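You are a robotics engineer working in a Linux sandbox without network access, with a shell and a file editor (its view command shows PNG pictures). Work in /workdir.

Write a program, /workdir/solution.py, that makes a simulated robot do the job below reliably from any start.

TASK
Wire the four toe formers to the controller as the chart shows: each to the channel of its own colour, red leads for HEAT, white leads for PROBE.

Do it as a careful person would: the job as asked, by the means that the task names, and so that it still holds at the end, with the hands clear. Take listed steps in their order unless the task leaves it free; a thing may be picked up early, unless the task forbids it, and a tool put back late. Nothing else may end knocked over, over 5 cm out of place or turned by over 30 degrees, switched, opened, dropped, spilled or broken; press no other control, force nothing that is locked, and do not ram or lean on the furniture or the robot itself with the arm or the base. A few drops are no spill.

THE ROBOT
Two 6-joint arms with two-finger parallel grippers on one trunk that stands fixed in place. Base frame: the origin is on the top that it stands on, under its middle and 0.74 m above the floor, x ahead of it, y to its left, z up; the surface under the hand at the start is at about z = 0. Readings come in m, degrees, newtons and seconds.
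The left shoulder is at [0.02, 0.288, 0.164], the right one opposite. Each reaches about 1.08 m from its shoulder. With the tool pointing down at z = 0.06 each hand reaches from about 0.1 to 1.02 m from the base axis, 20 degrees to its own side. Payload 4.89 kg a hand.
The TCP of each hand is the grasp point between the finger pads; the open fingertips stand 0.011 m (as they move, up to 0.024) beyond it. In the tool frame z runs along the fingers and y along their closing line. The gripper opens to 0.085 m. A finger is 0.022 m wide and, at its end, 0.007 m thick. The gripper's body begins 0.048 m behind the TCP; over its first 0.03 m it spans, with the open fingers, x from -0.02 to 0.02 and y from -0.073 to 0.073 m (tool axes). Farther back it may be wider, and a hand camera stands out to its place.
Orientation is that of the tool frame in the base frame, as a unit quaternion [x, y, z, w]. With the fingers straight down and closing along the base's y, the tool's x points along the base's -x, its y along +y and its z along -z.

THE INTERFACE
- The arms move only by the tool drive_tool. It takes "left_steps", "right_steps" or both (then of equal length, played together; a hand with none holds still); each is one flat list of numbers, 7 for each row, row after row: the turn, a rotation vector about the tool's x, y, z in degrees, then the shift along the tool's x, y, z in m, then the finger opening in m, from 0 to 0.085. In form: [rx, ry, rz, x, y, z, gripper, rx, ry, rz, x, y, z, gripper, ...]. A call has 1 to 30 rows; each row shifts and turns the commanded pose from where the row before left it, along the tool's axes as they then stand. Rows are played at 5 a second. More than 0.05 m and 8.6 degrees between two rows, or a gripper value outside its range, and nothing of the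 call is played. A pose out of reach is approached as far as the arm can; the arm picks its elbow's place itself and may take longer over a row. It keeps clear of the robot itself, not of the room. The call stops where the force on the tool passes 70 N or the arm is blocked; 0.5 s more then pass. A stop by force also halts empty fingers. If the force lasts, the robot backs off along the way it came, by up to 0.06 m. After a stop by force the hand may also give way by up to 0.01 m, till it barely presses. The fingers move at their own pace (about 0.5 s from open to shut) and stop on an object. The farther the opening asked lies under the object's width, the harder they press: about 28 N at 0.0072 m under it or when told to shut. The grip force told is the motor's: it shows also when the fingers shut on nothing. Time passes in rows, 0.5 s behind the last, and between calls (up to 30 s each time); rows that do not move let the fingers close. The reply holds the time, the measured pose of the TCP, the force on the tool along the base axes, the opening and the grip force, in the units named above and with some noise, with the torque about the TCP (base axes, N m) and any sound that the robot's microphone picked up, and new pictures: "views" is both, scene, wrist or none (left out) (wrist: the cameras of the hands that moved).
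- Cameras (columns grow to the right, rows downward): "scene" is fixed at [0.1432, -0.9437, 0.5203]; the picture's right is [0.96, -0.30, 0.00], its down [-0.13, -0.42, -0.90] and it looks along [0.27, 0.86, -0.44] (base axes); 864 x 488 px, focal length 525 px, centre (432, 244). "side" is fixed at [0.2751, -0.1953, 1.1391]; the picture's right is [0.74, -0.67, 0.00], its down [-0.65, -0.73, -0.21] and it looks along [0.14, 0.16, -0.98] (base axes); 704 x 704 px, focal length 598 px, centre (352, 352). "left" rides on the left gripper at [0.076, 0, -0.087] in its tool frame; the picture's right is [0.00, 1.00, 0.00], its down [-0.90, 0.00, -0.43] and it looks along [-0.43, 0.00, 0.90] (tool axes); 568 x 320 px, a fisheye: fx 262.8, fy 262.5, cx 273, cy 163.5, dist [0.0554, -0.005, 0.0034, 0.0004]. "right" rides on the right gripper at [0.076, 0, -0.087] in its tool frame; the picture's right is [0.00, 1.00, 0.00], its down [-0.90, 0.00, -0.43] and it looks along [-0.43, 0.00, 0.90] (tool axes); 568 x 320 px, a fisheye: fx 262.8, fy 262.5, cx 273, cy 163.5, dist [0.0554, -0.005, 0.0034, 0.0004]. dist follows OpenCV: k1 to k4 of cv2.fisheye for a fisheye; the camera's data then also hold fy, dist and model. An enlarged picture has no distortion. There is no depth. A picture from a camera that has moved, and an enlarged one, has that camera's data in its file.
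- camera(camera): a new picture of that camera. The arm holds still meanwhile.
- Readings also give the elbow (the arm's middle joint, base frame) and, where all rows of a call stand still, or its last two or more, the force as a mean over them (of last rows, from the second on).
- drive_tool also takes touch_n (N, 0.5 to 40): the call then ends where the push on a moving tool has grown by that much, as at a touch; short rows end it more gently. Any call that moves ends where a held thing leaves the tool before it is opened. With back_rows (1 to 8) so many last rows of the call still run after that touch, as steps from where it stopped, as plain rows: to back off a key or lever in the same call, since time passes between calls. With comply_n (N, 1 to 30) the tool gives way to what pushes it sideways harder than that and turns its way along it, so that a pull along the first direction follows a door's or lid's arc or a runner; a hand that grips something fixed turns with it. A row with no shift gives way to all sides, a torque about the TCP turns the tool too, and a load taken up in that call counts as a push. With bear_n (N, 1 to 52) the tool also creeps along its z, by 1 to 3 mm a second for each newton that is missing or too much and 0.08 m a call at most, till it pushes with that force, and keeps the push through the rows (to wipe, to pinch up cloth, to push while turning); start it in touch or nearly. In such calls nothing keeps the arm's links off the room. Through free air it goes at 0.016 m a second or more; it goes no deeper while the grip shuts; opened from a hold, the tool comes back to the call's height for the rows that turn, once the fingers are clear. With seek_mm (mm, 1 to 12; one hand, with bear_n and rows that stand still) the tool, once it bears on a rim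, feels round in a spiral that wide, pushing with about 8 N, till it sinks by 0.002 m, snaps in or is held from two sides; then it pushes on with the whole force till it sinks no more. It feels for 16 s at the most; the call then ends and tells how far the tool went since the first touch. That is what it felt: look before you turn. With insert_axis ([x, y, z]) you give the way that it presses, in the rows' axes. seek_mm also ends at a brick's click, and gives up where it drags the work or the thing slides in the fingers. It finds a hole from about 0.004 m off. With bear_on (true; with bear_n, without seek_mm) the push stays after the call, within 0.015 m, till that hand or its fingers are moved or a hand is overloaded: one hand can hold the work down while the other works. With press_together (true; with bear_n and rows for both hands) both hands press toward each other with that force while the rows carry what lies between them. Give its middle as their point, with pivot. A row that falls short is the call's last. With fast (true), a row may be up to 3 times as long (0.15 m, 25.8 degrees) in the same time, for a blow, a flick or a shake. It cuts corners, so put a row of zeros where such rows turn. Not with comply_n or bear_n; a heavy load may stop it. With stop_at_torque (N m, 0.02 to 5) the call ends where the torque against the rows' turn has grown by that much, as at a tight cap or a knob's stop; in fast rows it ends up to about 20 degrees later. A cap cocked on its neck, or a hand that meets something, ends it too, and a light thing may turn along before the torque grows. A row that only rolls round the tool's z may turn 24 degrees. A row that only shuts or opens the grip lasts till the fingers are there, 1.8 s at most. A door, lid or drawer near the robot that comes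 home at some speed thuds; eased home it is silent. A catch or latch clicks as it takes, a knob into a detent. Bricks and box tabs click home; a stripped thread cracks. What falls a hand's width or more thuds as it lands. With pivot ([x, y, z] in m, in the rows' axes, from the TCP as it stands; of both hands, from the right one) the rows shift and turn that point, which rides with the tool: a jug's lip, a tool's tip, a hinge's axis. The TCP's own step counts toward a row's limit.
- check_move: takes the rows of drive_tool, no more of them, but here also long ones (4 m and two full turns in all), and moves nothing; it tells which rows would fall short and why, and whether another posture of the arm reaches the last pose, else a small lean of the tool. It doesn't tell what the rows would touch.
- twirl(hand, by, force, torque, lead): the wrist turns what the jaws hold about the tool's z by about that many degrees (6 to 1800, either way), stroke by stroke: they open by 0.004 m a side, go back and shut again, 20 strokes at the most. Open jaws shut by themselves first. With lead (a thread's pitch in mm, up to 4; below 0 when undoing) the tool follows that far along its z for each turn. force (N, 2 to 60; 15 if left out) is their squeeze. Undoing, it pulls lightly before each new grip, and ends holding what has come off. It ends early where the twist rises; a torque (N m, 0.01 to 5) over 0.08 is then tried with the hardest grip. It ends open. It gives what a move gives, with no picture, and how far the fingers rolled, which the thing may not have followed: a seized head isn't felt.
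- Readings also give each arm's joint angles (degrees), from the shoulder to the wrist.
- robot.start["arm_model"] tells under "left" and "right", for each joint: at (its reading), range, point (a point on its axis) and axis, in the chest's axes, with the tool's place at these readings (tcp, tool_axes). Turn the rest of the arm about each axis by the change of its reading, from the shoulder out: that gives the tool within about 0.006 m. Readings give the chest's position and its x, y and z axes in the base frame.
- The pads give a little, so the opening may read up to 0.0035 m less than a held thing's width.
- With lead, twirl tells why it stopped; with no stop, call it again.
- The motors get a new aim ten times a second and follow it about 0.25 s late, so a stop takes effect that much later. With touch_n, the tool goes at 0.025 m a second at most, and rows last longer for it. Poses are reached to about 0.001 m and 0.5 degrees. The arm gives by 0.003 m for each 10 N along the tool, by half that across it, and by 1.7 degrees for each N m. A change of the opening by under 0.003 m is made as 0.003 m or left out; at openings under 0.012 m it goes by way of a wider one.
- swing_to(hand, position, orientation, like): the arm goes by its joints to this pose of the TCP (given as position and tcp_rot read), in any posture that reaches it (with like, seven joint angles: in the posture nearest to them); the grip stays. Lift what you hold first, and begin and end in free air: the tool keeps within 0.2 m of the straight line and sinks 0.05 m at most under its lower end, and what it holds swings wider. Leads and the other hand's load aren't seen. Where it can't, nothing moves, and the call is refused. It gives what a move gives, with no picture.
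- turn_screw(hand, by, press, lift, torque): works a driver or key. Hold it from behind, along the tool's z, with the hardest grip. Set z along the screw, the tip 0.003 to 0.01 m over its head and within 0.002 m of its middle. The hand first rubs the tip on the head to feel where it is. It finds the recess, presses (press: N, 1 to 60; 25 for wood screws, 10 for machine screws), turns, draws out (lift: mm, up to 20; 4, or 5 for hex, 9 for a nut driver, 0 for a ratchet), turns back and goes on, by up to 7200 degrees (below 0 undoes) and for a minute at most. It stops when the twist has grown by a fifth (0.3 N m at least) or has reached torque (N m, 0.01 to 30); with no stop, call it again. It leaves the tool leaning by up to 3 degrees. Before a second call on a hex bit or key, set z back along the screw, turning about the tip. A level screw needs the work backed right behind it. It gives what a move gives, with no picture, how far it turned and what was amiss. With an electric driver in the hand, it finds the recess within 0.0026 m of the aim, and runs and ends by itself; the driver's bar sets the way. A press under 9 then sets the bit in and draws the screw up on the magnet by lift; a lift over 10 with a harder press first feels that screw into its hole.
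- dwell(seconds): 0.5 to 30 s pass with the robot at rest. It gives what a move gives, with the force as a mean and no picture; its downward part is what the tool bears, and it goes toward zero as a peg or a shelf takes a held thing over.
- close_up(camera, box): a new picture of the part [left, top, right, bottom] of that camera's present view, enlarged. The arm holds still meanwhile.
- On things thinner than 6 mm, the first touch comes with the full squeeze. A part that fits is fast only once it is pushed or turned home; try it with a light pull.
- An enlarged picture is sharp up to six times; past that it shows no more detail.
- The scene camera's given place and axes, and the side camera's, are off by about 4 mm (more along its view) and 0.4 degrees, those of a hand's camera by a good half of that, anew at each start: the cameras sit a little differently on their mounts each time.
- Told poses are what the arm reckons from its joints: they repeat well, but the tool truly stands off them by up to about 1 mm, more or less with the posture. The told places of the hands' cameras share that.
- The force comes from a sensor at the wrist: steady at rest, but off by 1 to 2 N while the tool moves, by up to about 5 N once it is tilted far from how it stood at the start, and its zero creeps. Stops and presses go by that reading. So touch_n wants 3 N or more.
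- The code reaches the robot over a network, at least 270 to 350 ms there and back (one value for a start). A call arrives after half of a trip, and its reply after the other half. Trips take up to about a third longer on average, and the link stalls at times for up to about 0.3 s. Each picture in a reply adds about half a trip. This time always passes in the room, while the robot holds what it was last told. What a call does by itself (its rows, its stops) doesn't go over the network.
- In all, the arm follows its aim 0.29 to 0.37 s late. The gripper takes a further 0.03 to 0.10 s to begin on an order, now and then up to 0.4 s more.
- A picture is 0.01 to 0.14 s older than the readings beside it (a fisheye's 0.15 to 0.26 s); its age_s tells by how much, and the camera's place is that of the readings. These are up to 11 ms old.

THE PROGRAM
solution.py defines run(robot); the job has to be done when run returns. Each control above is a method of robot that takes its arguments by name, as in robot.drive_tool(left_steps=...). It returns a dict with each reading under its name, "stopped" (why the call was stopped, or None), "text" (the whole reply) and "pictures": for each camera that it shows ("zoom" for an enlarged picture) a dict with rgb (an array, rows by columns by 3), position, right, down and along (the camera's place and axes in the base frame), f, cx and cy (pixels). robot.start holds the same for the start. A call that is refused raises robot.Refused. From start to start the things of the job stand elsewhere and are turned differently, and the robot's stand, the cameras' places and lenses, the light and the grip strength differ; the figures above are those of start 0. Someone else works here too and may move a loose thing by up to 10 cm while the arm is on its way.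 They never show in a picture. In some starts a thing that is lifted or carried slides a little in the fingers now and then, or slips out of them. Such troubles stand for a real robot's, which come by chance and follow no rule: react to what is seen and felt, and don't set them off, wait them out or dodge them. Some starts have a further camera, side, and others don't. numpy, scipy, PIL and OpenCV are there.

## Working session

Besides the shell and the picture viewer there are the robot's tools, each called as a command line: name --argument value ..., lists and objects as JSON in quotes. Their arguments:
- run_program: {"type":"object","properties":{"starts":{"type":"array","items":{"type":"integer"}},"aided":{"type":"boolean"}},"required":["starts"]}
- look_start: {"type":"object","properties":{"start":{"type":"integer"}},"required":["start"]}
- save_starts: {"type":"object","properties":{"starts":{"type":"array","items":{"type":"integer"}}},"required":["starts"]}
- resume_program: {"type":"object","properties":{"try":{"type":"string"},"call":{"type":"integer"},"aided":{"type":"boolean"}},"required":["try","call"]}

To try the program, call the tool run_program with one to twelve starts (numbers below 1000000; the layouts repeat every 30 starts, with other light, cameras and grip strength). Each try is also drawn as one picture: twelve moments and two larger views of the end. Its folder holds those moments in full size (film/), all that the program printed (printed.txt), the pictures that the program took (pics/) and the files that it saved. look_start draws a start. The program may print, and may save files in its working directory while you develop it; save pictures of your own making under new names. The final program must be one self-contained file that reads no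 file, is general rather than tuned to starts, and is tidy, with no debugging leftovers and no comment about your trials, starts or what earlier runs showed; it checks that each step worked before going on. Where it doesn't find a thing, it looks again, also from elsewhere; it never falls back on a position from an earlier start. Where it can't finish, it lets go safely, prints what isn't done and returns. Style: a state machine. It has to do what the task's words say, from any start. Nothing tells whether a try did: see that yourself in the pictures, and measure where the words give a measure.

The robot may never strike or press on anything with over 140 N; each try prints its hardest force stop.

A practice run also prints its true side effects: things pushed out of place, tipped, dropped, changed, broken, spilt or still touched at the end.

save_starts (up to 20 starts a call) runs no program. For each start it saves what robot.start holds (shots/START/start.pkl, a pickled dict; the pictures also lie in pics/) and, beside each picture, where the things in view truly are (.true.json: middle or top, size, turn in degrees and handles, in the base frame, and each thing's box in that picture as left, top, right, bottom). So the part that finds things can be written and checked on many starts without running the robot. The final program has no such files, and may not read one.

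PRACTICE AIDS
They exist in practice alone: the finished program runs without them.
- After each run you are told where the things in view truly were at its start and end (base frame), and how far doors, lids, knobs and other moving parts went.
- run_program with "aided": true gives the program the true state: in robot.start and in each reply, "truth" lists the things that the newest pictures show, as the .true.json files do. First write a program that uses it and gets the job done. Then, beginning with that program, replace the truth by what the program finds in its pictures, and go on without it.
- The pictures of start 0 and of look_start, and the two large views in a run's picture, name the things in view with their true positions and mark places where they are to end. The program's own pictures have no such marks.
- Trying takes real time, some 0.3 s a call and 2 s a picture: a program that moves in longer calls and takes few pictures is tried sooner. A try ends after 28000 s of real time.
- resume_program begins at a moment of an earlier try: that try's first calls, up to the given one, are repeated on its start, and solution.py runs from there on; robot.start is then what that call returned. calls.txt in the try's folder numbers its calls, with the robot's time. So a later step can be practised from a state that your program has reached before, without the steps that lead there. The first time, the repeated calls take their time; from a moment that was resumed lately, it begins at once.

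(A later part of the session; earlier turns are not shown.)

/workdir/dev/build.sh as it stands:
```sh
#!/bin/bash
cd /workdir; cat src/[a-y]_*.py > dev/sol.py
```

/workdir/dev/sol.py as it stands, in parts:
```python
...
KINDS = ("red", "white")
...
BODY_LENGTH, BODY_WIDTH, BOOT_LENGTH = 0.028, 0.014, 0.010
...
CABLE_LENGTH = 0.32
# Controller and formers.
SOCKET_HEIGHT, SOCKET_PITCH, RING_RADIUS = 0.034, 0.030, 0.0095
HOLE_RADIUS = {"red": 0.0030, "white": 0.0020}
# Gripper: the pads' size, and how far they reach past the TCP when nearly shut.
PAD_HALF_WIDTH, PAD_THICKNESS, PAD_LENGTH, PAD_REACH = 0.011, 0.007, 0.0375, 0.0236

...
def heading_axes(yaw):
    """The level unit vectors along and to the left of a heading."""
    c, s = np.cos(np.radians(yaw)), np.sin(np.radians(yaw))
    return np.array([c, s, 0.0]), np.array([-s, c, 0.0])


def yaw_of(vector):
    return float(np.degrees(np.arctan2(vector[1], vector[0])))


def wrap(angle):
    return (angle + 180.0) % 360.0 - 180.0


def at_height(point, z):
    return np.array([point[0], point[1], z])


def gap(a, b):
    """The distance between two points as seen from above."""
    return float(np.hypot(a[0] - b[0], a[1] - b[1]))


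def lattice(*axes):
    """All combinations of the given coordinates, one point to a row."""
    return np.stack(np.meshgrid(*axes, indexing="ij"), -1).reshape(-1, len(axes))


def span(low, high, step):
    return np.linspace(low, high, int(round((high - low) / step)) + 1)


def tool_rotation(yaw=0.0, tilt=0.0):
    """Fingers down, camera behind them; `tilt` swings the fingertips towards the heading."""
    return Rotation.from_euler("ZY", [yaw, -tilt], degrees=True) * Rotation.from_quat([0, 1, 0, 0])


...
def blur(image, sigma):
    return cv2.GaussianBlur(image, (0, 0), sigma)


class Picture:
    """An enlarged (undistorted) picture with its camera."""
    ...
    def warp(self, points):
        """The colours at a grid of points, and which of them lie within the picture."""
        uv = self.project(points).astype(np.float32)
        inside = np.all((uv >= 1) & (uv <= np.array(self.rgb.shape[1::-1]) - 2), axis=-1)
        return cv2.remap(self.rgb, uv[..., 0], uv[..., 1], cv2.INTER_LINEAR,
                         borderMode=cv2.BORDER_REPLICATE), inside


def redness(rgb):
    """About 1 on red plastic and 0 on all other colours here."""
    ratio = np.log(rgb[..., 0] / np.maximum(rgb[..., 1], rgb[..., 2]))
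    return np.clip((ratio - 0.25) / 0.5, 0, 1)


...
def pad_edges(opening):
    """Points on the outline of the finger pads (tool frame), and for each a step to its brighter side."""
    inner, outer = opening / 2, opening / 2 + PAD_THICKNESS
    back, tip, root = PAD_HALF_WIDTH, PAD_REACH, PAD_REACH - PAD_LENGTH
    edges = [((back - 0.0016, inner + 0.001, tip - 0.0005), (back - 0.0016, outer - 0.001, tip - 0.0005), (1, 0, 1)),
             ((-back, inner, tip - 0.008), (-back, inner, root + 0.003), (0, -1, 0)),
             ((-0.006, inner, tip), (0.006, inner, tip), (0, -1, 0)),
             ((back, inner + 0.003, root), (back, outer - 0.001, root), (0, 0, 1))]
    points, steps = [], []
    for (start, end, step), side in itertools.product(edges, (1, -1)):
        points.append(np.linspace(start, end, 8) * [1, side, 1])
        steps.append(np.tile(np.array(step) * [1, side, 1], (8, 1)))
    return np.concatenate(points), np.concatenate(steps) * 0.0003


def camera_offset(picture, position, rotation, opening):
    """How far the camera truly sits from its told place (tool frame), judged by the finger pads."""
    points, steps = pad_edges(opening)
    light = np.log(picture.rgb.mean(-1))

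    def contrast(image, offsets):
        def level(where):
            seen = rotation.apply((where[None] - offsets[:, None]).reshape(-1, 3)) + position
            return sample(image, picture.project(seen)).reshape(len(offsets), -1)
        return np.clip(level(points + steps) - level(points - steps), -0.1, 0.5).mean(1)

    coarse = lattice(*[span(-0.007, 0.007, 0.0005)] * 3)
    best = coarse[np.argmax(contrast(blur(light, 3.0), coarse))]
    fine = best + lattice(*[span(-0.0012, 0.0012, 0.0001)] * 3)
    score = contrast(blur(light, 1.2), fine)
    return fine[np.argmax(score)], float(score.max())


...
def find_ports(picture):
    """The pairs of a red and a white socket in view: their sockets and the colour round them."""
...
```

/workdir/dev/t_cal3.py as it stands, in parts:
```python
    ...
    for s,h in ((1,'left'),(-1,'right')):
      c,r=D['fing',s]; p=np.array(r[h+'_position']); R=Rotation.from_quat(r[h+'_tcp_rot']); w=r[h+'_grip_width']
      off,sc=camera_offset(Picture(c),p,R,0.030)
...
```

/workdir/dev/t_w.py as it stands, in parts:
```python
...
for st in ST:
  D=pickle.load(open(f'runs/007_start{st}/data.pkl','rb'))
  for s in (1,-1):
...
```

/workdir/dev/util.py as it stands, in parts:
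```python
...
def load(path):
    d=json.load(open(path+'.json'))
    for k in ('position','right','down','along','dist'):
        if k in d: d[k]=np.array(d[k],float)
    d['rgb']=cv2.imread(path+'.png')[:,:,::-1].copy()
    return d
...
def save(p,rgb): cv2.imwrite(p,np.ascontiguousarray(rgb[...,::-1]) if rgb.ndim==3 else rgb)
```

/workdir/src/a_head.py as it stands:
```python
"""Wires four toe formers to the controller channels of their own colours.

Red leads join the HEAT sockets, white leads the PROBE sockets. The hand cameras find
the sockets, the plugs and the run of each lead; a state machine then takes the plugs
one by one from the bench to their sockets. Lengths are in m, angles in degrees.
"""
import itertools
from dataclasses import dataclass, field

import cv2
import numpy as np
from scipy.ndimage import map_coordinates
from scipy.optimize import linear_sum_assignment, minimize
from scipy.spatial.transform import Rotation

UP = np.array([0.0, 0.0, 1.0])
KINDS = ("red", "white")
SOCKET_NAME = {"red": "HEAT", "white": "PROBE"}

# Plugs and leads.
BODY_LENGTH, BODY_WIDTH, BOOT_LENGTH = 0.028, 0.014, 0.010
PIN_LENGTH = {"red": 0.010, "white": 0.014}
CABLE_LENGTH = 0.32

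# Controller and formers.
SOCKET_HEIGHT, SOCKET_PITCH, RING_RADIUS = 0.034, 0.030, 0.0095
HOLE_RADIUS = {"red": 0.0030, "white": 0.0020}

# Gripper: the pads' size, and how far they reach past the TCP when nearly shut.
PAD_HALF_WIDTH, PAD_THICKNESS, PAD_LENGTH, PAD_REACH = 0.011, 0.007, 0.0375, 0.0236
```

View /workdir/v/a.png

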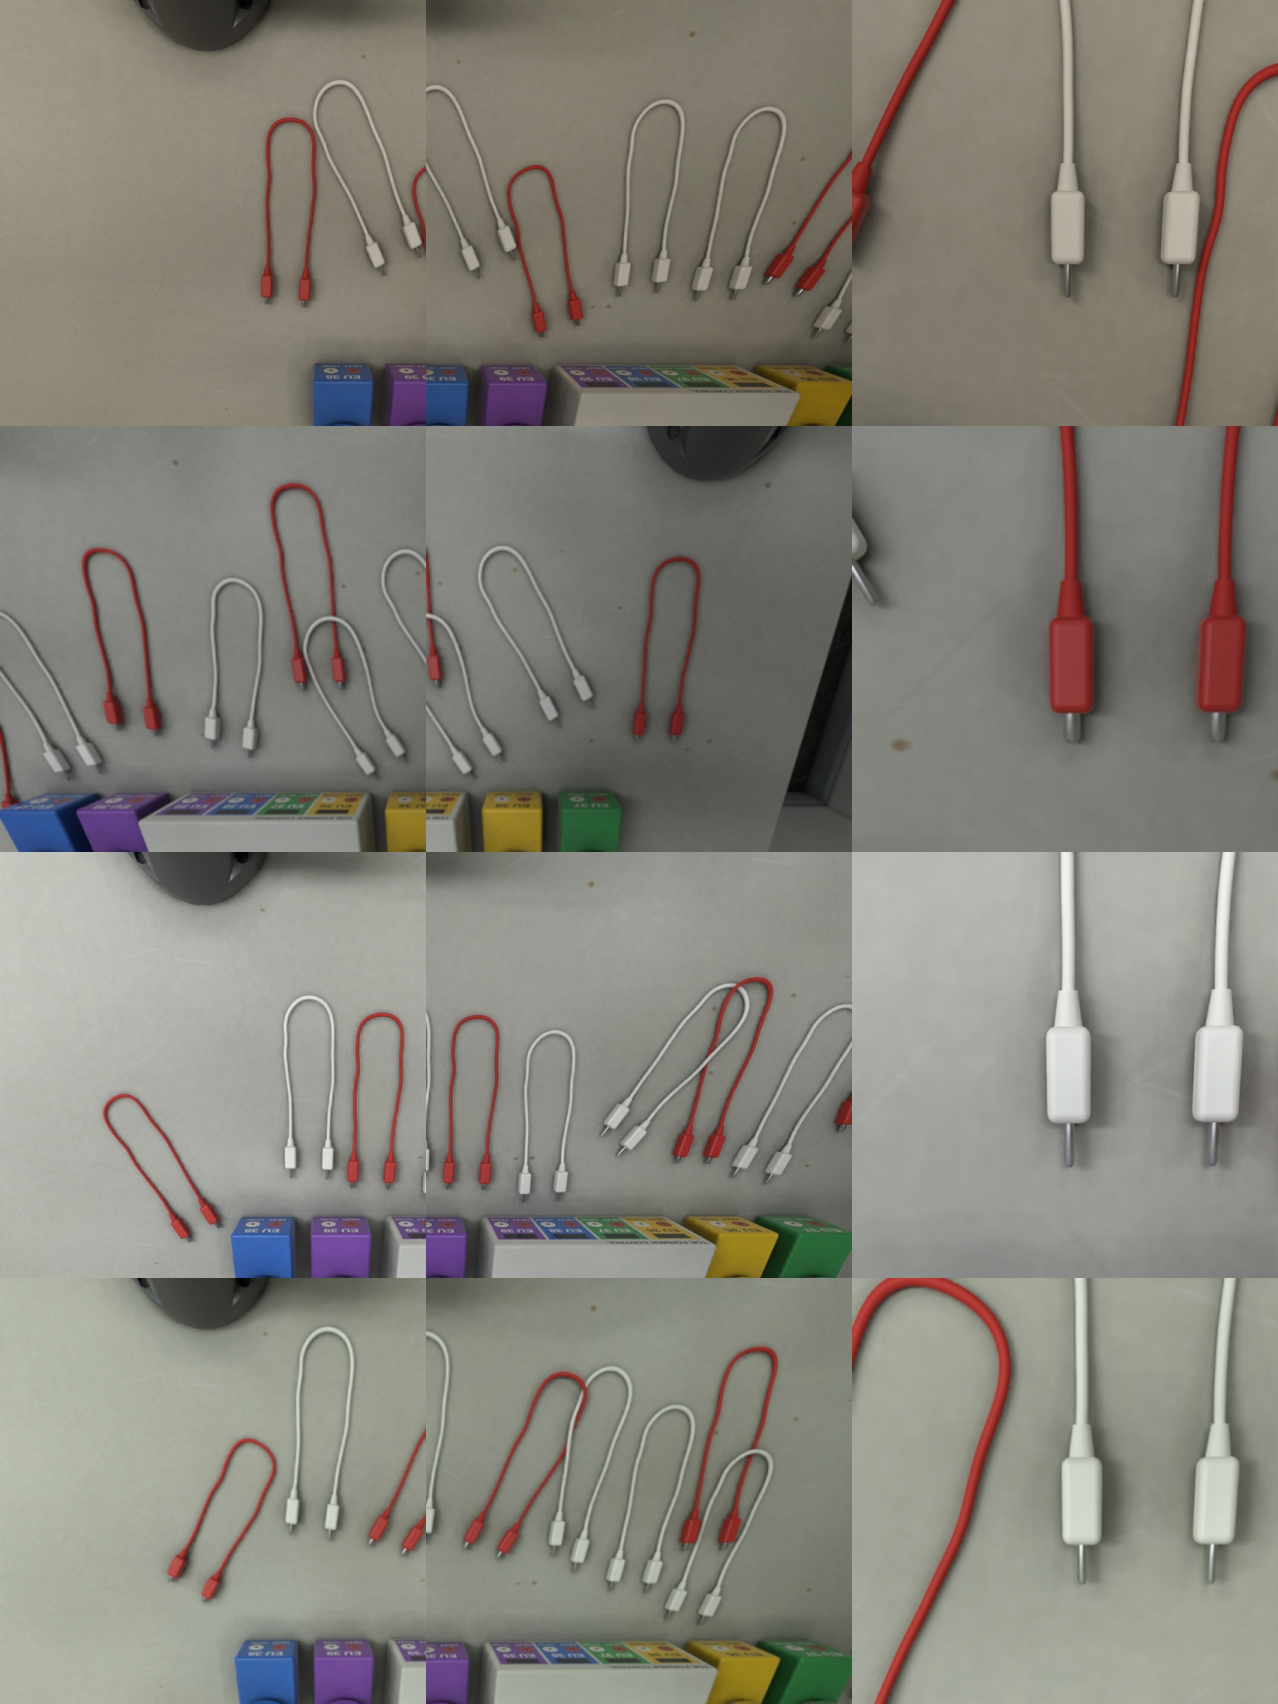

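```bash
cd /workdir && python3 - <<'E'
s=open('src/c_calib.py').read()
s=s.replace("inner, outer = opening / 2, opening / 2 + PAD_THICKNESS","inner, outer = opening / 2 - 0.0002, opening / 2 + PAD_THICKNESS")
s=s.replace("span(-0.007, 0.007, 0.0005)","span(-0.008, 0.008, 0.0005)")
open('src/c_calib.py','w').write(s)
s=open('src/a_head.py').read()
s=s.replace("0.011, 0.007, 0.0375, 0.0236","0.011, 0.007, 0.037, 0.0236").replace("0.034, 0.030, 0.0095","0.033, 0.030, 0.0095")
open('src/a_head.py','w').write(s)
E
cat >> src/d_panel.py <<'E'


class Row:
    """The controller and the formers, which stand side by side with their sockets towards the robot."""

    def __init__(self, ports):
        self.ports = ports
        places = np.array([port.middle for port in ports])
        self.middle = places.mean(0)
        slope = np.polyfit(places[:, 1], places[:, 0], 1)[0]
        self.yaw = yaw_of([1.0, -slope])
        self.ahead, self.left = heading_axes(self.yaw)
        self.half_width = np.abs(self.across(places)).max() + 0.04

    def depth(self, points):
        return (points - self.middle) @ self.ahead

    def across(self, points):
        return (points - self.middle) @ self.left

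    def point(self, depth, across, z):
        return at_height(self.middle + depth * self.ahead + across * self.left, z)

    def contains(self, points, margin=0.0):
        """Whether points lie within the housings."""
        depth, across = self.depth(points), np.abs(self.across(points))
        housing = (depth > -margin) & (across < self.half_width + margin) & (points[..., 2] < 0.075 + margin)
        controller = (depth > -margin) & (across < 0.135 + margin) & (points[..., 2] < 0.105 + margin)
        cones = (depth > 0.02 - margin) & (across < self.half_width + margin) & (points[..., 2] < 0.175 + margin)
        return housing | controller | cones

    def hides(self, points, eye):
        """Whether the housings stand between an eye and points on the bench."""
        sight = (eye - points) / (eye[2] - points[..., 2:])
        return np.any([self.contains(points + sight * z, 0.002) for z in (0.0, 0.03, 0.065, 0.095)], axis=0)


def merge_ports(ports):
    """Keeps each port once, as seen from nearest."""
    kept = []
    for port in sorted(ports, key=lambda port: port.seen_from):
        if all(gap(port.middle, other.middle) > 0.03 for other in kept):
            kept.append(port)
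    return kept


def pair_by_colour(ports):
    """The ports in twos of one colour, or None unless each has just one such partner."""
    pairs = [(a, b) for a, b in itertools.combinations(ports, 2) if np.linalg.norm(a.colour - b.colour) < 0.1]
    return pairs if len(pairs) == FORMERS and len(set(itertools.chain(*pairs))) == 2 * FORMERS else None
E
sed -i 's/^KINDS = .*/FORMERS = 4\n&/' src/a_head.py
cat > src/e_bench.py <<'E'


# ---------------------------------------------------------------- plugs and leads

@dataclass(eq=False)
class Plug:
    """A plug as seen from above: the middle of its body and where its pin points."""
    kind: str
    centre: np.ndarray
    yaw: float
    score: float = 1.0

    def at(self, along, across=0.0):
        ahead, left = heading_axes(self.yaw)
        return self.centre + np.multiply.outer(along, ahead) + np.multiply.outer(across, left)

    @property
    def tail(self):
        return self.at(-BODY_LENGTH / 2 - BOOT_LENGTH)


class Bench:
    """A part of the bench seen from one place: maps of how red and how white each spot of it is."""

    def __init__(self, pictures, low, high, step, row):
        self.low, self.step, self.eye = np.array(low[:2]), step, pictures[0].position
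        xs, ys = (np.arange(low[i], high[i], step) for i in (0, 1))
        self.grid = lattice(xs, ys, [PLUG_TOP / 2]).reshape(len(xs), len(ys), 3)
        self.maps = {kind: np.zeros(self.grid.shape[:2], np.float32) for kind in KINDS}
        self.seen = np.zeros(self.grid.shape[:2], bool)
        open_bench = ~row.hides(self.grid, self.eye)
        for picture in pictures:
            rgb, inside = picture.warp(self.grid)
            inside &= open_bench
            if not inside.any():
                continue
            fresh = inside & ~self.seen
            self.maps["red"][fresh] = redness(blur(rgb, 0.6))[fresh]
            self.maps["white"][fresh] = self.whiteness(rgb, inside)[fresh]
            self.seen |= inside

    def whiteness(self, rgb, inside):
        """About 1 where the picture is clearly paler than the bench round about."""
        pale = blur(rgb.min(-1), 0.6)
        filled = np.where(inside, pale, np.median(pale[inside]))
        small = cv2.resize(filled, None, fx=self.step / 0.002, fy=self.step / 0.002, interpolation=cv2.INTER_AREA)
        level = cv2.medianBlur(np.clip(small, 1, 250).astype(np.uint8), 31).astype(np.float32)
        level = cv2.resize(blur(level, 3.0), pale.shape[::-1])
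        full = np.minimum(0.2, 0.6 * np.log(259 / level))
        return np.clip((np.log(pale / level) / full - 0.25) / 0.75, 0, 1)

    def value(self, image, points):
        uv = (points[..., 1::-1] - self.low[::-1]) / self.step
        return map_coordinates(image, [uv[..., 1], uv[..., 0]], order=1, mode="constant")

    def flatten(self, point):
        """Where a raised point appears in the maps."""
        return self.eye + (point - self.eye) * (self.eye[2] - PLUG_TOP / 2) / (self.eye[2] - point[2])

    def plug_score(self, kind, poses):
        """How well a plug's outline fits at each (x, y, yaw)."""
        turn = np.radians(poses[:, 2:])
        ahead, left = np.hstack([np.cos(turn), np.sin(turn)]), np.hstack([-np.sin(turn), np.cos(turn)])

        def part(along, across):
            local = lattice(along, across) / 1000
            points = poses[:, None, :2] + local[:, :1] * ahead[:, None] + local[:, 1:] * left[:, None]
            return self.value(self.maps[kind], points).mean(1)

        body = part([-12.5, -8, -4, 0, 4, 8, 12.5], [-5.5, -2, 2, 5.5])
        sides = part([-12, -6, 0, 6, 12], [-8.5, 8.5])
        ends = (part([15.5], [-6, -4, 4, 6]) + part([-16, -18], [-6.5, 6.5])) / 2
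        boot, pin = part([-16, -19, -22], [-1.5, 1.5]), part([17, 20, 23], [-1.5, 1.5])
        return 0.8 * body + 0.2 * boot - 0.3 * sides - 0.3 * ends - 0.1 * pin

    def find_plugs(self, kind):
        """The plugs of one colour that lie on the bench, the clearest first."""
        size = int(0.009 / self.step) | 1
        thick = cv2.blur(self.maps[kind], (size, size)) > 0.7
        stride = int(round(0.002 / self.step))
        spots = self.grid[::stride, ::stride][thick[::stride, ::stride], :2]
        yaws = np.arange(-180.0, 180.0, 10.0)
        poses = np.column_stack([np.repeat(spots, len(yaws), 0), np.tile(yaws, len(spots))])
        scores = self.plug_score(kind, poses)
        plugs = []
        while len(poses) and scores.max() > 0.35:
            near = poses[np.argmax(scores)] + lattice(*[span(-0.002, 0.002, 0.0004)] * 2, span(-9, 9, 1.5))
            fit = self.plug_score(kind, near)
            x, y, yaw = near[fit > fit.max() - 0.02].mean(0)
            plug = Plug(kind, np.array([x, y, PLUG_TOP / 2]), wrap(yaw), float(fit.max()))
            if plug.score > 0.45:
                plugs.append(plug)
            local = np.abs((poses[:, :2] - [x, y]) @ np.array(heading_axes(yaw))[:, :2].T)
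            keep = (local[:, 0] > 0.024) | (local[:, 1] > 0.011)
            poses, scores = poses[keep], scores[keep]
        return plugs

    def trace(self, start, ends):
        """Follows the cable of one plug. For each of the other plugs: the cost of reaching it, and the way."""
        own = blur(self.maps[start.kind], 0.001 / self.step)
        other = blur(self.maps[KINDS[1 - KINDS.index(start.kind)]], 0.001 / self.step)
        toll = np.clip(1 - own / 0.75, 0, 1) * np.where(self.seen, 1 - 0.8 * np.clip(2 * other, 0, 1), 0.5)
        stride, turns = 0.004, np.radians([0, -3, 3, -7, 7, -12, 12, -18, 18, -26, 26, -40, 40])
        tails = np.array([end.tail[:2] for end in ends])
        facing = np.radians([end.yaw for end in ends])
        paths, cost = start.tail[None, None, :2], np.zeros(1)
        angle = np.radians([start.yaw + 180.0])
        best = [(np.inf, None)] * len(ends)
        for count in range(1, int((CABLE_LENGTH + 0.04) / stride)):
            parent = np.repeat(np.arange(len(cost)), len(turns))
            bend = np.tile(turns, len(cost))
            angle = angle[parent] + bend
            place = paths[parent, -1] + stride * np.column_stack([np.cos(angle), np.sin(angle)])
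            cost = cost[parent] + 1.0 - self.value(1 - toll, place) + 2.5 * bend ** 2
            order = np.argsort(cost)
            cells = np.column_stack([place / 0.002, angle % (2 * np.pi) / 0.2]).astype(int)[order]
            first = np.unique(cells @ [1 << 20, 1 << 8, 1], return_index=True)[1]
            keep = order[np.sort(first)[:300]]
            paths = np.concatenate([paths[parent[keep]], place[keep, None]], 1)
            angle, cost = angle[keep], cost[keep]
            miss = np.linalg.norm(paths[:, -1, None] - tails, axis=2)
            total = (cost[:, None] + (miss / 0.004) ** 2 + 4 * (1 - np.cos(angle[:, None] - facing))
                     + abs(count * stride - CABLE_LENGTH) / 0.01)
            for i, j in enumerate(total.argmin(0)):
                if total[j, i] < best[i][0]:
                    best[i] = (float(total[j, i]), paths[j])
        return best
E
sed -i 's/^BODY_LENGTH, BODY_WIDTH, BOOT_LENGTH = .*/BODY_LENGTH, BODY_WIDTH, PLUG_TOP, BOOT_LENGTH = 0.028, 0.014, 0.014, 0.010/' src/a_head.py
cat > dev/t_bench.py <<'E'
import sys; sys.path.insert(0,'dev')
from sol import *
import pickle, util, time
np.set_printoptions(precision=1, suppress=True, linewidth=200)
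ST=[int(a) for a in sys.argv[1:]] or [0, 2, 3, 5, 9, 10, 13, 14, 15, 17, 18, 19]
ims=[];errs=[];cerr=[]
for st in ST:
  D=pickle.load(open(f'runs/007_start{st}/data.pkl','rb'))
  T=D['truth']; T=T['things'] if isinstance(T,dict) else T
  off={};ports=[]
  for s,h in ((1,'left'),(-1,'right')):
    c,r=D['fing',s]; p=np.array(r[h+'_position']); R=Rotation.from_quat(r[h+'_tcp_rot'])
    off[s]=camera_offset(Picture(c),p,R,0.03)[0]
    ports+=find_ports(Picture(D['pan',s],tool_rotation(0,20).apply(off[s])))
  ports=merge_ports(ports); row=Row(ports); assert pair_by_colour(ports)
  for s in (1,-1):
    t0=time.time()
    pics=[Picture(c,tool_rotation().apply(off[s])) for c in D['mos',s]]
    ys=sorted([-0.03-s*0.2,-0.03+s*0.6])
    B=Bench(pics,(0.08,ys[0]),(0.6,ys[1]),0.001,row)
    im=np.dstack([np.maximum(B.maps['red'],B.maps['white']),B.maps['white'],np.maximum(B.maps['white'],0.3*~B.seen)]); im=(im*200).astype(np.uint8).copy()
    px=lambda P:tuple(int(v) for v in ((np.array(P)[1::-1]-B.low[::-1])/B.step).round())
    txt=''
    for kind in KINDS:
      P=B.find_plugs(kind)
      txt+=' %s %d min %.2f'%(kind,len(P),min(p.score for p in P))
      for p in P:
        cv2.line(im,px(p.centre),px(p.at(0.03)),(0,255,0),1); cv2.putText(im,'%.2f'%p.score,px(p.at(0.045,-0.015)),0,0.4,(0,255,255))
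        for t in T:
          if 'plug' in t['name'] and kind in t['name'] and gap(t['centre'],p.centre)<0.01: errs.append([*(p.centre-t['centre'])[:2]*1e3,wrap(p.yaw-t['yaw']-90)])
        O=[q for q in P if q is not p]
        res=sorted(B.trace(p,O),key=lambda r:r[0])
        txt+=' (%.0f/%.0f)'%(res[0][0],min(res[1][0],99) if len(res)>1 else 99)
        if res[0][0]<25: cv2.polylines(im,[np.array([px(q) for q in res[0][1]])],False,(0,120,255),1); cv2.putText(im,'%d'%(len(res[0][1])*4-4),px(res[0][1][25]),0,0.4,(255,255,0))
    print(st,s,'%.1fs'%(time.time()-t0),txt); ims.append(im[:520,:800])
    for t,c in D['close',s]:
      ce=np.array(t['centre']); Q=tool_rotation(t['yaw']+90)
      B=Bench([Picture(c,Q.apply(off[s]))],ce-0.06,ce+0.06,0.0005,row)
      p=min(B.find_plugs('red' if 'red' in t['name'] else 'white'),key=lambda p:gap(p.centre,ce))
      cerr.append([*(np.array(heading_axes(p.yaw))@(p.centre-ce))*1e3+[2*(p.kind=='white'),0],wrap(p.yaw-t['yaw']-90),p.score*100])
print(np.mean(errs,0),np.std(errs,0),np.abs(errs).max(0),len(errs)); print(np.mean(cerr,0),np.std(cerr,0),np.abs(cerr).max(0))
util.save('v/a.png',np.vstack([np.hstack([ims[i+1],ims[i]]) for i in range(0,min(len(ims),6),2)]))
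E
dev/build.sh && python3 dev/t_bench.py 17 3 0 2 5 9 10 13 14 15 18 19
```

```text
17 1 2.8s  red 7 min 0.47 (4/99) (5/99) (5/99) (4/99) (44/83) (40/60) (37/37) white 22 min 0.45 (37/99) (36/99) (5/5) (5/6) (5/8) (5/8) (6/11) (6/9) (17/23) (29/32) (26/31) (14/17) (22/24) (6/14) (32/37) (80/85) (26/29) (12/17) (36/53) (52/99) (16/19) (34/35)
17 -1 1.4s  red 8 min 0.50 (4/99) (4/99) (4/99) (4/99) (46/99) (16/17) (16/16) (39/90) white 7 min 0.71 (7/99) (3/4) (3/6) (3/6) (8/99) (3/3) (459/99)
3 1 1.3s  red 7 min 0.60 (4/99) (4/99) (3/99) (3/99) (4/4) (4/43) (4/39) white 8 min 0.58 (4/99) (3/99) (3/99) (3/99) (4/99) (4/99) (185/99) (256/99)
3 -1 1.2s  red 8 min 0.53 (4/99) (4/99) (3/99) (3/99) (3/4) (4/4) (4/5) (4/4) white 5 min 0.95 (5/99) (4/99) (3/99) (379/99) (3/99)Traceback (most recent call last):
  File "/workdir/dev/t_bench.py", line 34, in <module>
    if res[0][0]<25: cv2.polylines(im,[np.array([px(q) for q in res[0][1]])],False,(0,120,255),1); cv2.putText(im,'%d'%(len(res[0][1])*4-4),px(res[0][1][25]),0,0.4,(255,255,0))
                                                                                                                                               ~~~~~~~~~^^^^
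IndexError: index 25 is out of bounds for axis 0 with size 23
```

View /workdir/v/a.png

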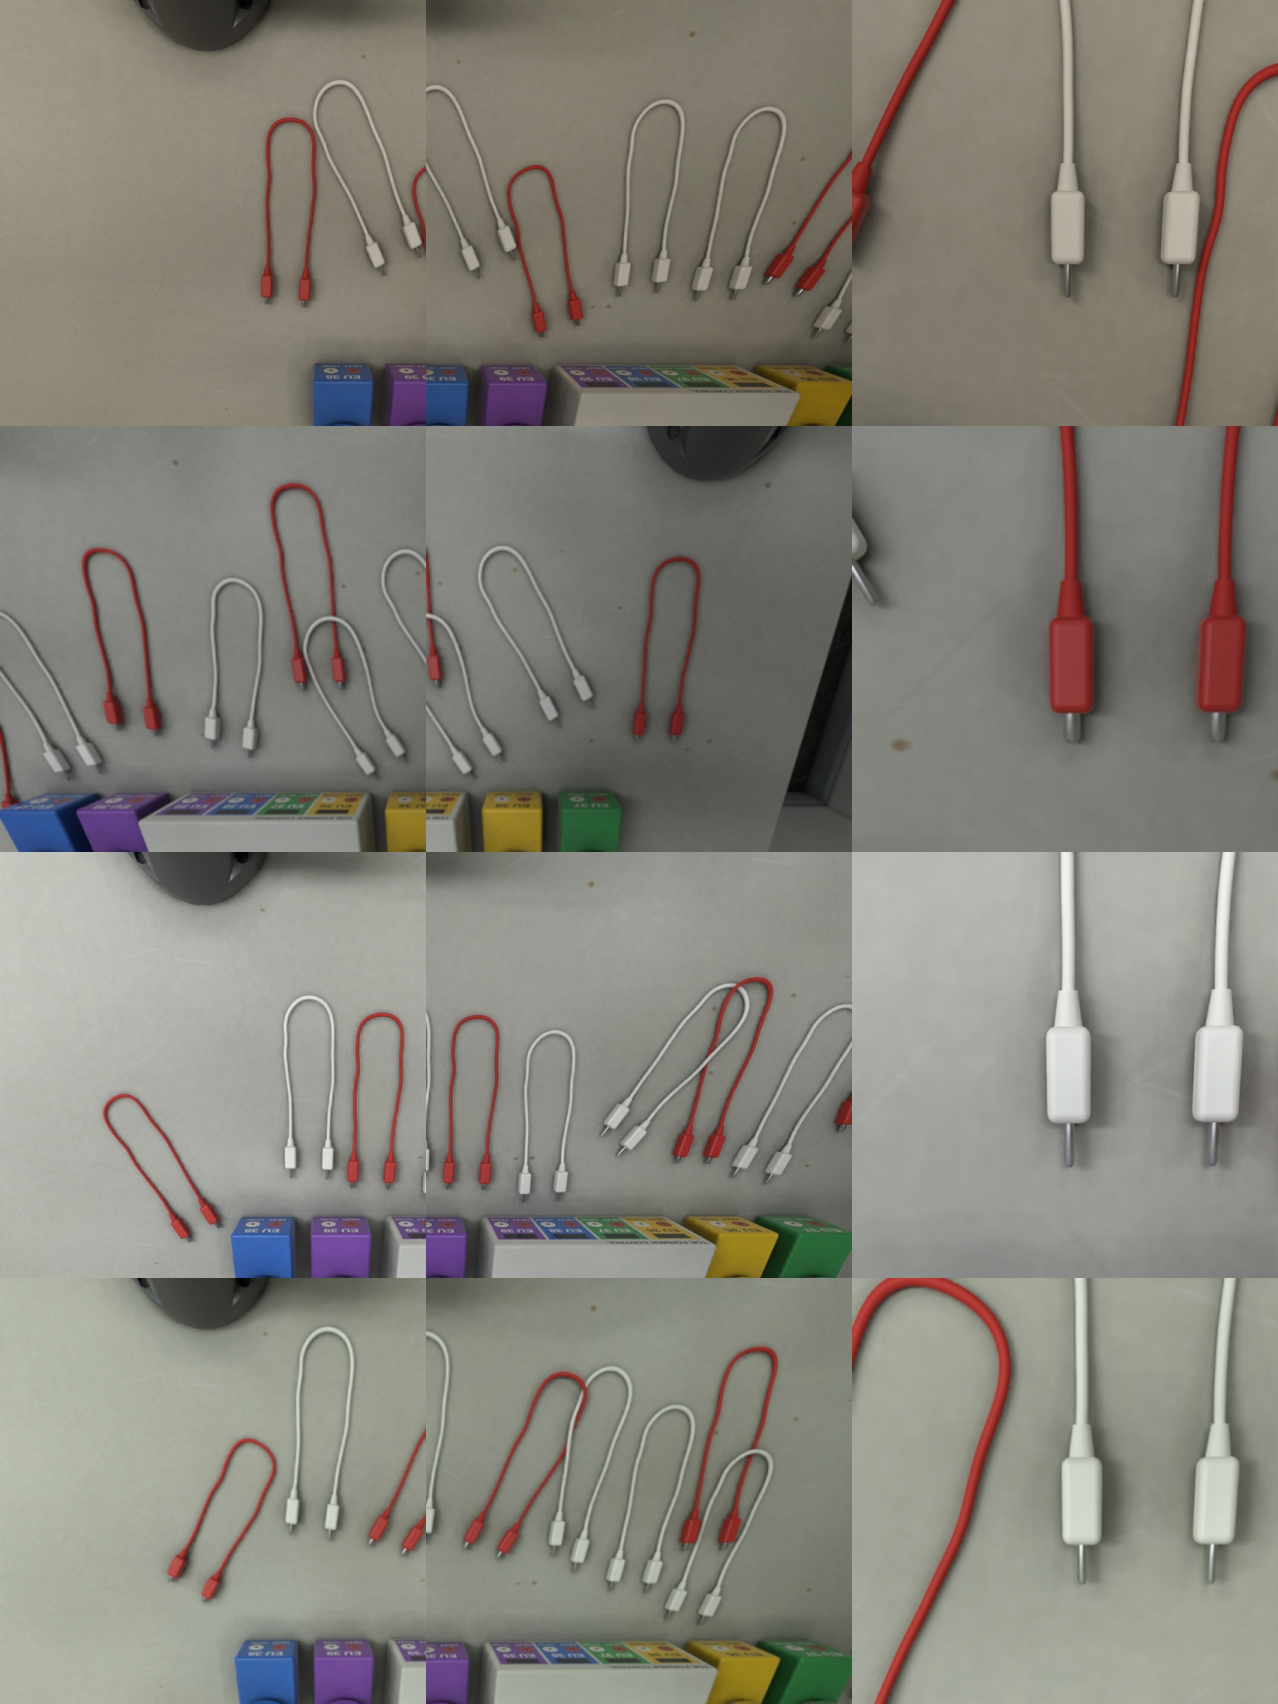

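```bash
cd /workdir && sed -i 's/px(res\[0\]\[1\]\[25\])/px(res[0][1][len(res[0][1])\/\/3])/' dev/t_bench.py && rm v/a.png && python3 dev/t_bench.py 17 3 | tail -2
```

```text
[ 0.4 -0.6 -0.8] [1.8 3.1 5.8] [ 4.3  7.  15.1] 32
[ 0.4  0.   0.2 99.3] [1.2 0.8 0.2 1.4] [  1.7   1.5   0.4 100. ]
```

View /workdir/v/a.png

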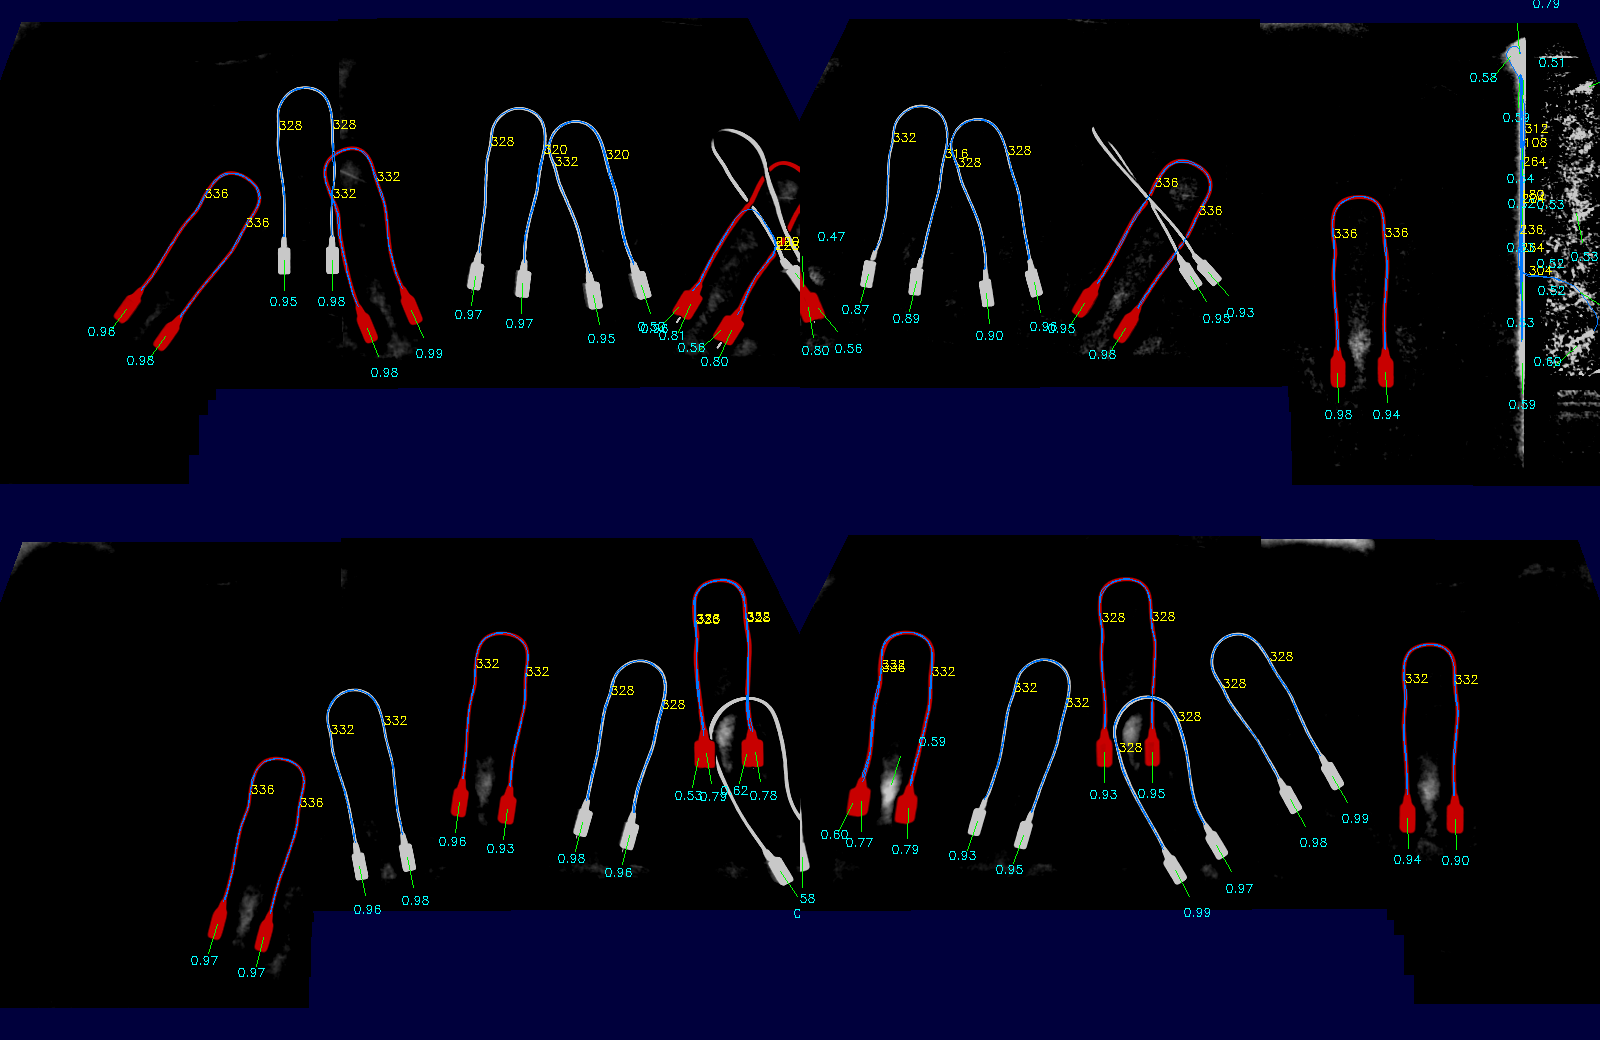

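```bash
cd /workdir && python3 - <<'E'
s=open('src/e_bench.py').read()
a=s.index("            fresh = inside & ~self.seen"); b=s.index("    def value(")
s=s[:a]+'''            red, white, on_bench = self.colours(blur(rgb, 0.6), inside)
            fresh = on_bench & ~self.seen
            self.maps["red"][fresh], self.maps["white"][fresh] = red[fresh], white[fresh]
            self.seen |= fresh

    def colours(self, rgb, inside):
        """How red and how much paler than the bench round about each spot is, and which spots show the bench."""
        def local_median(image):
            small = cv2.resize(image, None, fx=self.step / 0.002, fy=self.step / 0.002, interpolation=cv2.INTER_AREA)
            level = cv2.medianBlur(np.clip(small, 1, 250).astype(np.uint8), 35).astype(np.float32)
            return cv2.resize(blur(level, 3.0), image.shape[::-1])

        red, pale = redness(rgb), rgb.min(-1)
        usual = np.median(pale[inside])
        level = local_median(np.where(inside & (red < 0.1), pale, usual))
        reach = int(0.04 / self.step) | 1
        off_bench = cv2.dilate((level < 0.6 * usual).astype(np.uint8), np.ones((reach, reach))) > 0
        level = local_median(np.where(inside & (pale > 0.92 * level), pale, level))
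        full = np.minimum(0.2, 0.6 * np.log(259 / level))
        return red, np.clip((np.log(pale / level) / full - 0.25) / 0.75, 0, 1), inside & ~off_bench

'''+s[b:]
s=s.replace('''        def part(along, across):
            local = lattice(along, across) / 1000
            points = poses[:, None, :2] + local[:, :1] * ahead[:, None] + local[:, 1:] * left[:, None]
            return self.value(self.maps[kind], points).mean(1)
''','''        slant = (poses[:, :2] - self.eye[:2]) / self.eye[2]
        flanks = 0.4 * PLUG_TOP * np.abs(np.column_stack([(slant * ahead).sum(1), (slant * left).sum(1)]))

        def part(along, across, outside=False):
            local = lattice(along, across) / 1000
            local = local + (outside or kind == "red") * np.sign(local) * flanks[:, None]
            points = poses[:, None, :2] + local[..., :1] * ahead[:, None] + local[..., 1:] * left[:, None]
            return self.value(self.maps[kind], points).mean(1)
''').replace("\n\n        slant =","\n        slant =")
s=s.replace('''        body = part([-12.5, -8, -4, 0, 4, 8, 12.5], [-5.5, -2, 2, 5.5])
        sides = part([-12, -6, 0, 6, 12], [-8.5, 8.5])
        ends = (part([15.5], [-6, -4, 4, 6]) + part([-16, -18], [-6.5, 6.5])) / 2
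        boot, pin = part([-16, -19, -22], [-1.5, 1.5]), part([17, 20, 23], [-1.5, 1.5])
''','''        body = part([-12.5, -8, -4, 0, 4, 8, 12.5], [-5.5, -2, 2, 5.5])
        sides = part([-12, -6, 0, 6, 12], [-8.5, 8.5], True)
        ends = (part([15.5], [-6, -4, 4, 6], True) + part([-16, -18], [-6.5, 6.5], True)) / 2
        boot, pin = part([-16, -19, -22], [-1.5, 0, 1.5]), part([17, 20, 23], [-1.5, 0, 1.5], True)
''')
s=s.replace("(local[:, 1] > 0.011)","(local[:, 1] > 0.012)").replace("abs(count * stride - CABLE_LENGTH) / 0.01)","abs(count * stride - CABLE_LENGTH) / 0.008)")
s+='''

@dataclass(eq=False)
class Lead:
    """Two plugs and the run of the cable from the first to the second."""
    plugs: tuple
    way: np.ndarray
    doubt: float

    def way_from(self, plug):
        return self.way if plug is self.plugs[0] else self.way[::-1]

    def mate(self, plug):
        return self.plugs[plug is self.plugs[0]]


def side_by_side(a, b):
    return gap(a.centre, b.centre) < 0.06 and abs(wrap(a.yaw - b.yaw)) < 25


def pairings(items, costs):
    """All ways to pair off the items, with their costs; an item may stay single."""
    if not items:
        yield 0.0, []
        return
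    first, rest = items[0], items[1:]
    for cost, pairs in pairings(rest, costs):
        yield cost + SINGLE_COST, pairs
    for other in rest:
        if costs[first, other] < 2 * SINGLE_COST:
            for cost, pairs in pairings([item for item in rest if item != other], costs):
                yield cost + costs[first, other], [(first, other)] + pairs


def find_leads(bench, plugs, known):
    """Pairs off plugs of one colour by their cables; `known` holds the places of earlier pairs."""
    if len(plugs) < 2:
        return []
    traces = [bench.trace(plug, plugs) for plug in plugs]
    costs = {}
    for i, j in itertools.combinations(range(len(plugs)), 2):
        a, b = plugs[i].centre, plugs[j].centre
        shift = min([max(gap(a, p), gap(b, q)) for pair in known for p, q in (pair, pair[::-1])], default=1.0)
        likely = max(side_by_side(plugs[i], plugs[j]), np.clip((0.06 - shift) / 0.04, 0, 1))
        costs[i, j] = min(traces[i][j][0], traces[j][i][0]) - 5.0 * likely
    options = sorted(pairings(list(range(len(plugs))), costs), key=lambda option: option[0])
    leads = []
    for i, j in options[0][1]:
        if traces[j][i][0] < traces[i][j][0]:
            i, j = j, i
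        rival = next(cost for cost, pairs in options if (i, j) not in pairs and (j, i) not in pairs)
        leads.append(Lead((plugs[i], plugs[j]), traces[i][j][1], options[0][0] - rival))
    return leads
'''
s=s.replace("    doubt: float","    margin: float").replace("options[0][0] - rival","rival - options[0][0]")
open('src/e_bench.py','w').write(s)
s=open('src/a_head.py').read()
s=s.replace("CABLE_LENGTH = 0.32","CABLE_LENGTH = 0.33\nSINGLE_COST = 10.0      # of leaving a plug without a mate, in the units of Bench.trace")
open('src/a_head.py','w').write(s)
s=open('dev/t_bench.py').read()
a=s.index("        O=[q for q"); b=s.index("    print(st,s,")
s=s[:a]+'''      for L in find_leads(B,P,[]):
        txt+=' (%.0f|%.0f)'%(L.margin,gap(L.plugs[0].centre,L.plugs[1].centre)*1e3)
        cv2.polylines(im,[np.array([px(q) for q in L.way])],False,(0,120,255),1)
'''+s[b:]
s=s.replace("-0.03-s*0.2","-0.03-s*0.15")
open('dev/t_bench.py','w').write(s)
E
dev/build.sh && rm -f v/a.png && python3 dev/t_bench.py 17 3 0 2 5 9 10 13 14 15 18 19
```

```text
17 1 1.0s  red 4 min 0.84 (23|48) (21|48) white 6 min 0.86 (15|49) (15|48)
17 -1 1.3s  red 6 min 0.74 (23|48) (23|48) white 6 min 0.94 (14|48) (18|48) (14|48)
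3 1 1.5s  red 6 min 0.64 (22|48) (23|48) (20|45) white 7 min 0.51 (22|48) (22|48) (22|48)
3 -1 1.1s  red 5 min 0.79 (22|48) (22|48) white 4 min 0.94 (23|48) (22|48)
0 1 1.0s  red 4 min 0.80 (23|48) (23|48) white 6 min 0.87 (22|48) (21|48) (11|48)
0 -1 1.2s  red 6 min 0.54 (23|48) (23|48) white 6 min 0.80 (23|48) (23|48) (19|48)
2 1 1.2s  red 6 min 0.72 (23|47) (23|48) (10|48) white 6 min 0.92 (21|48) (22|48) (22|49)
2 -1 1.0s  red 4 min 0.85 (23|48) (23|48) white 6 min 0.96 (22|48) (23|48) (23|48)
5 1 1.1s  red 5 min 0.81 (21|49) (23|48) white 6 min 0.85 (22|53) (21|48)
5 -1 1.1s  red 5 min 0.75 (23|45) (23|48) white 6 min 0.92 (23|48) (18|49) (23|48)
9 1 1.0s  red 4 min 0.81 (23|43) (22|40) white 6 min 0.90 (21|48) (21|48) (20|38)
9 -1 1.3s  red 6 min 0.73 (23|48) (21|40) (23|48) white 6 min 0.95 (21|38) (22|48) (22|48)
10 1 1.1s  red 4 min 0.83 (23|48) (23|48) white 7 min 0.53 (6|49) (22|48) (22|48)
10 -1 1.4s  red 7 min 0.45 (16|35) (23|48) white 6 min 0.94 (21|49) (23|48) (22|48)
13 1 1.0s  red 4 min 0.81 (23|48) (22|45) white 6 min 0.90 (21|45) (21|48) (22|48)
13 -1 1.3s  red 6 min 0.70 (16|60) (21|45) (22|48) white 6 min 0.92 (18|48) (22|48) (22|48)
14 1 1.2s  red 6 min 0.47 (12|49) (8|47) white 6 min 0.75 (20|48) (21|49) (19|45)
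14 -1 1.4s  red 7 min 0.50 (22|48) (22|48) white 6 min 0.87 (23|48) (19|49) (18|49)
15 1 1.0s  red 4 min 0.79 (22|48) (22|48) white 6 min 0.89 (22|48) (22|49) (19|39)
15 -1 1.4s  red 6 min 0.79 (20|44) (21|48) (23|48) white 8 min 0.94 (23|48) (23|48) (21|39) (22|49)
18 1 1.0s  red 4 min 0.85 (23|48) (23|48) white 6 min 0.89 (21|48) (21|48) (22|48)
18 -1 1.3s  red 6 min 0.84 (23|48) (23|48) (22|48) white 7 min 0.88 (22|48) (22|48) (22|49)
19 1 1.0s  red 4 min 0.81 (22|48) (23|48) white 6 min 0.90 (21|48) (21|48) (21|41)
19 -1 1.2s  red 6 min 0.73 (22|48) (22|48) (21|48) white 6 min 0.92 (22|48) (23|48) (22|48)
[ 0.4  0.1 -0.8] [2.1 1.7 2.9] [6.6 5.1 8.2] 165
[ 0.9  0.1 -0.  98.9] [1.2 0.7 0.4 2.3] [  4.6   1.4   0.9 100. ]
```

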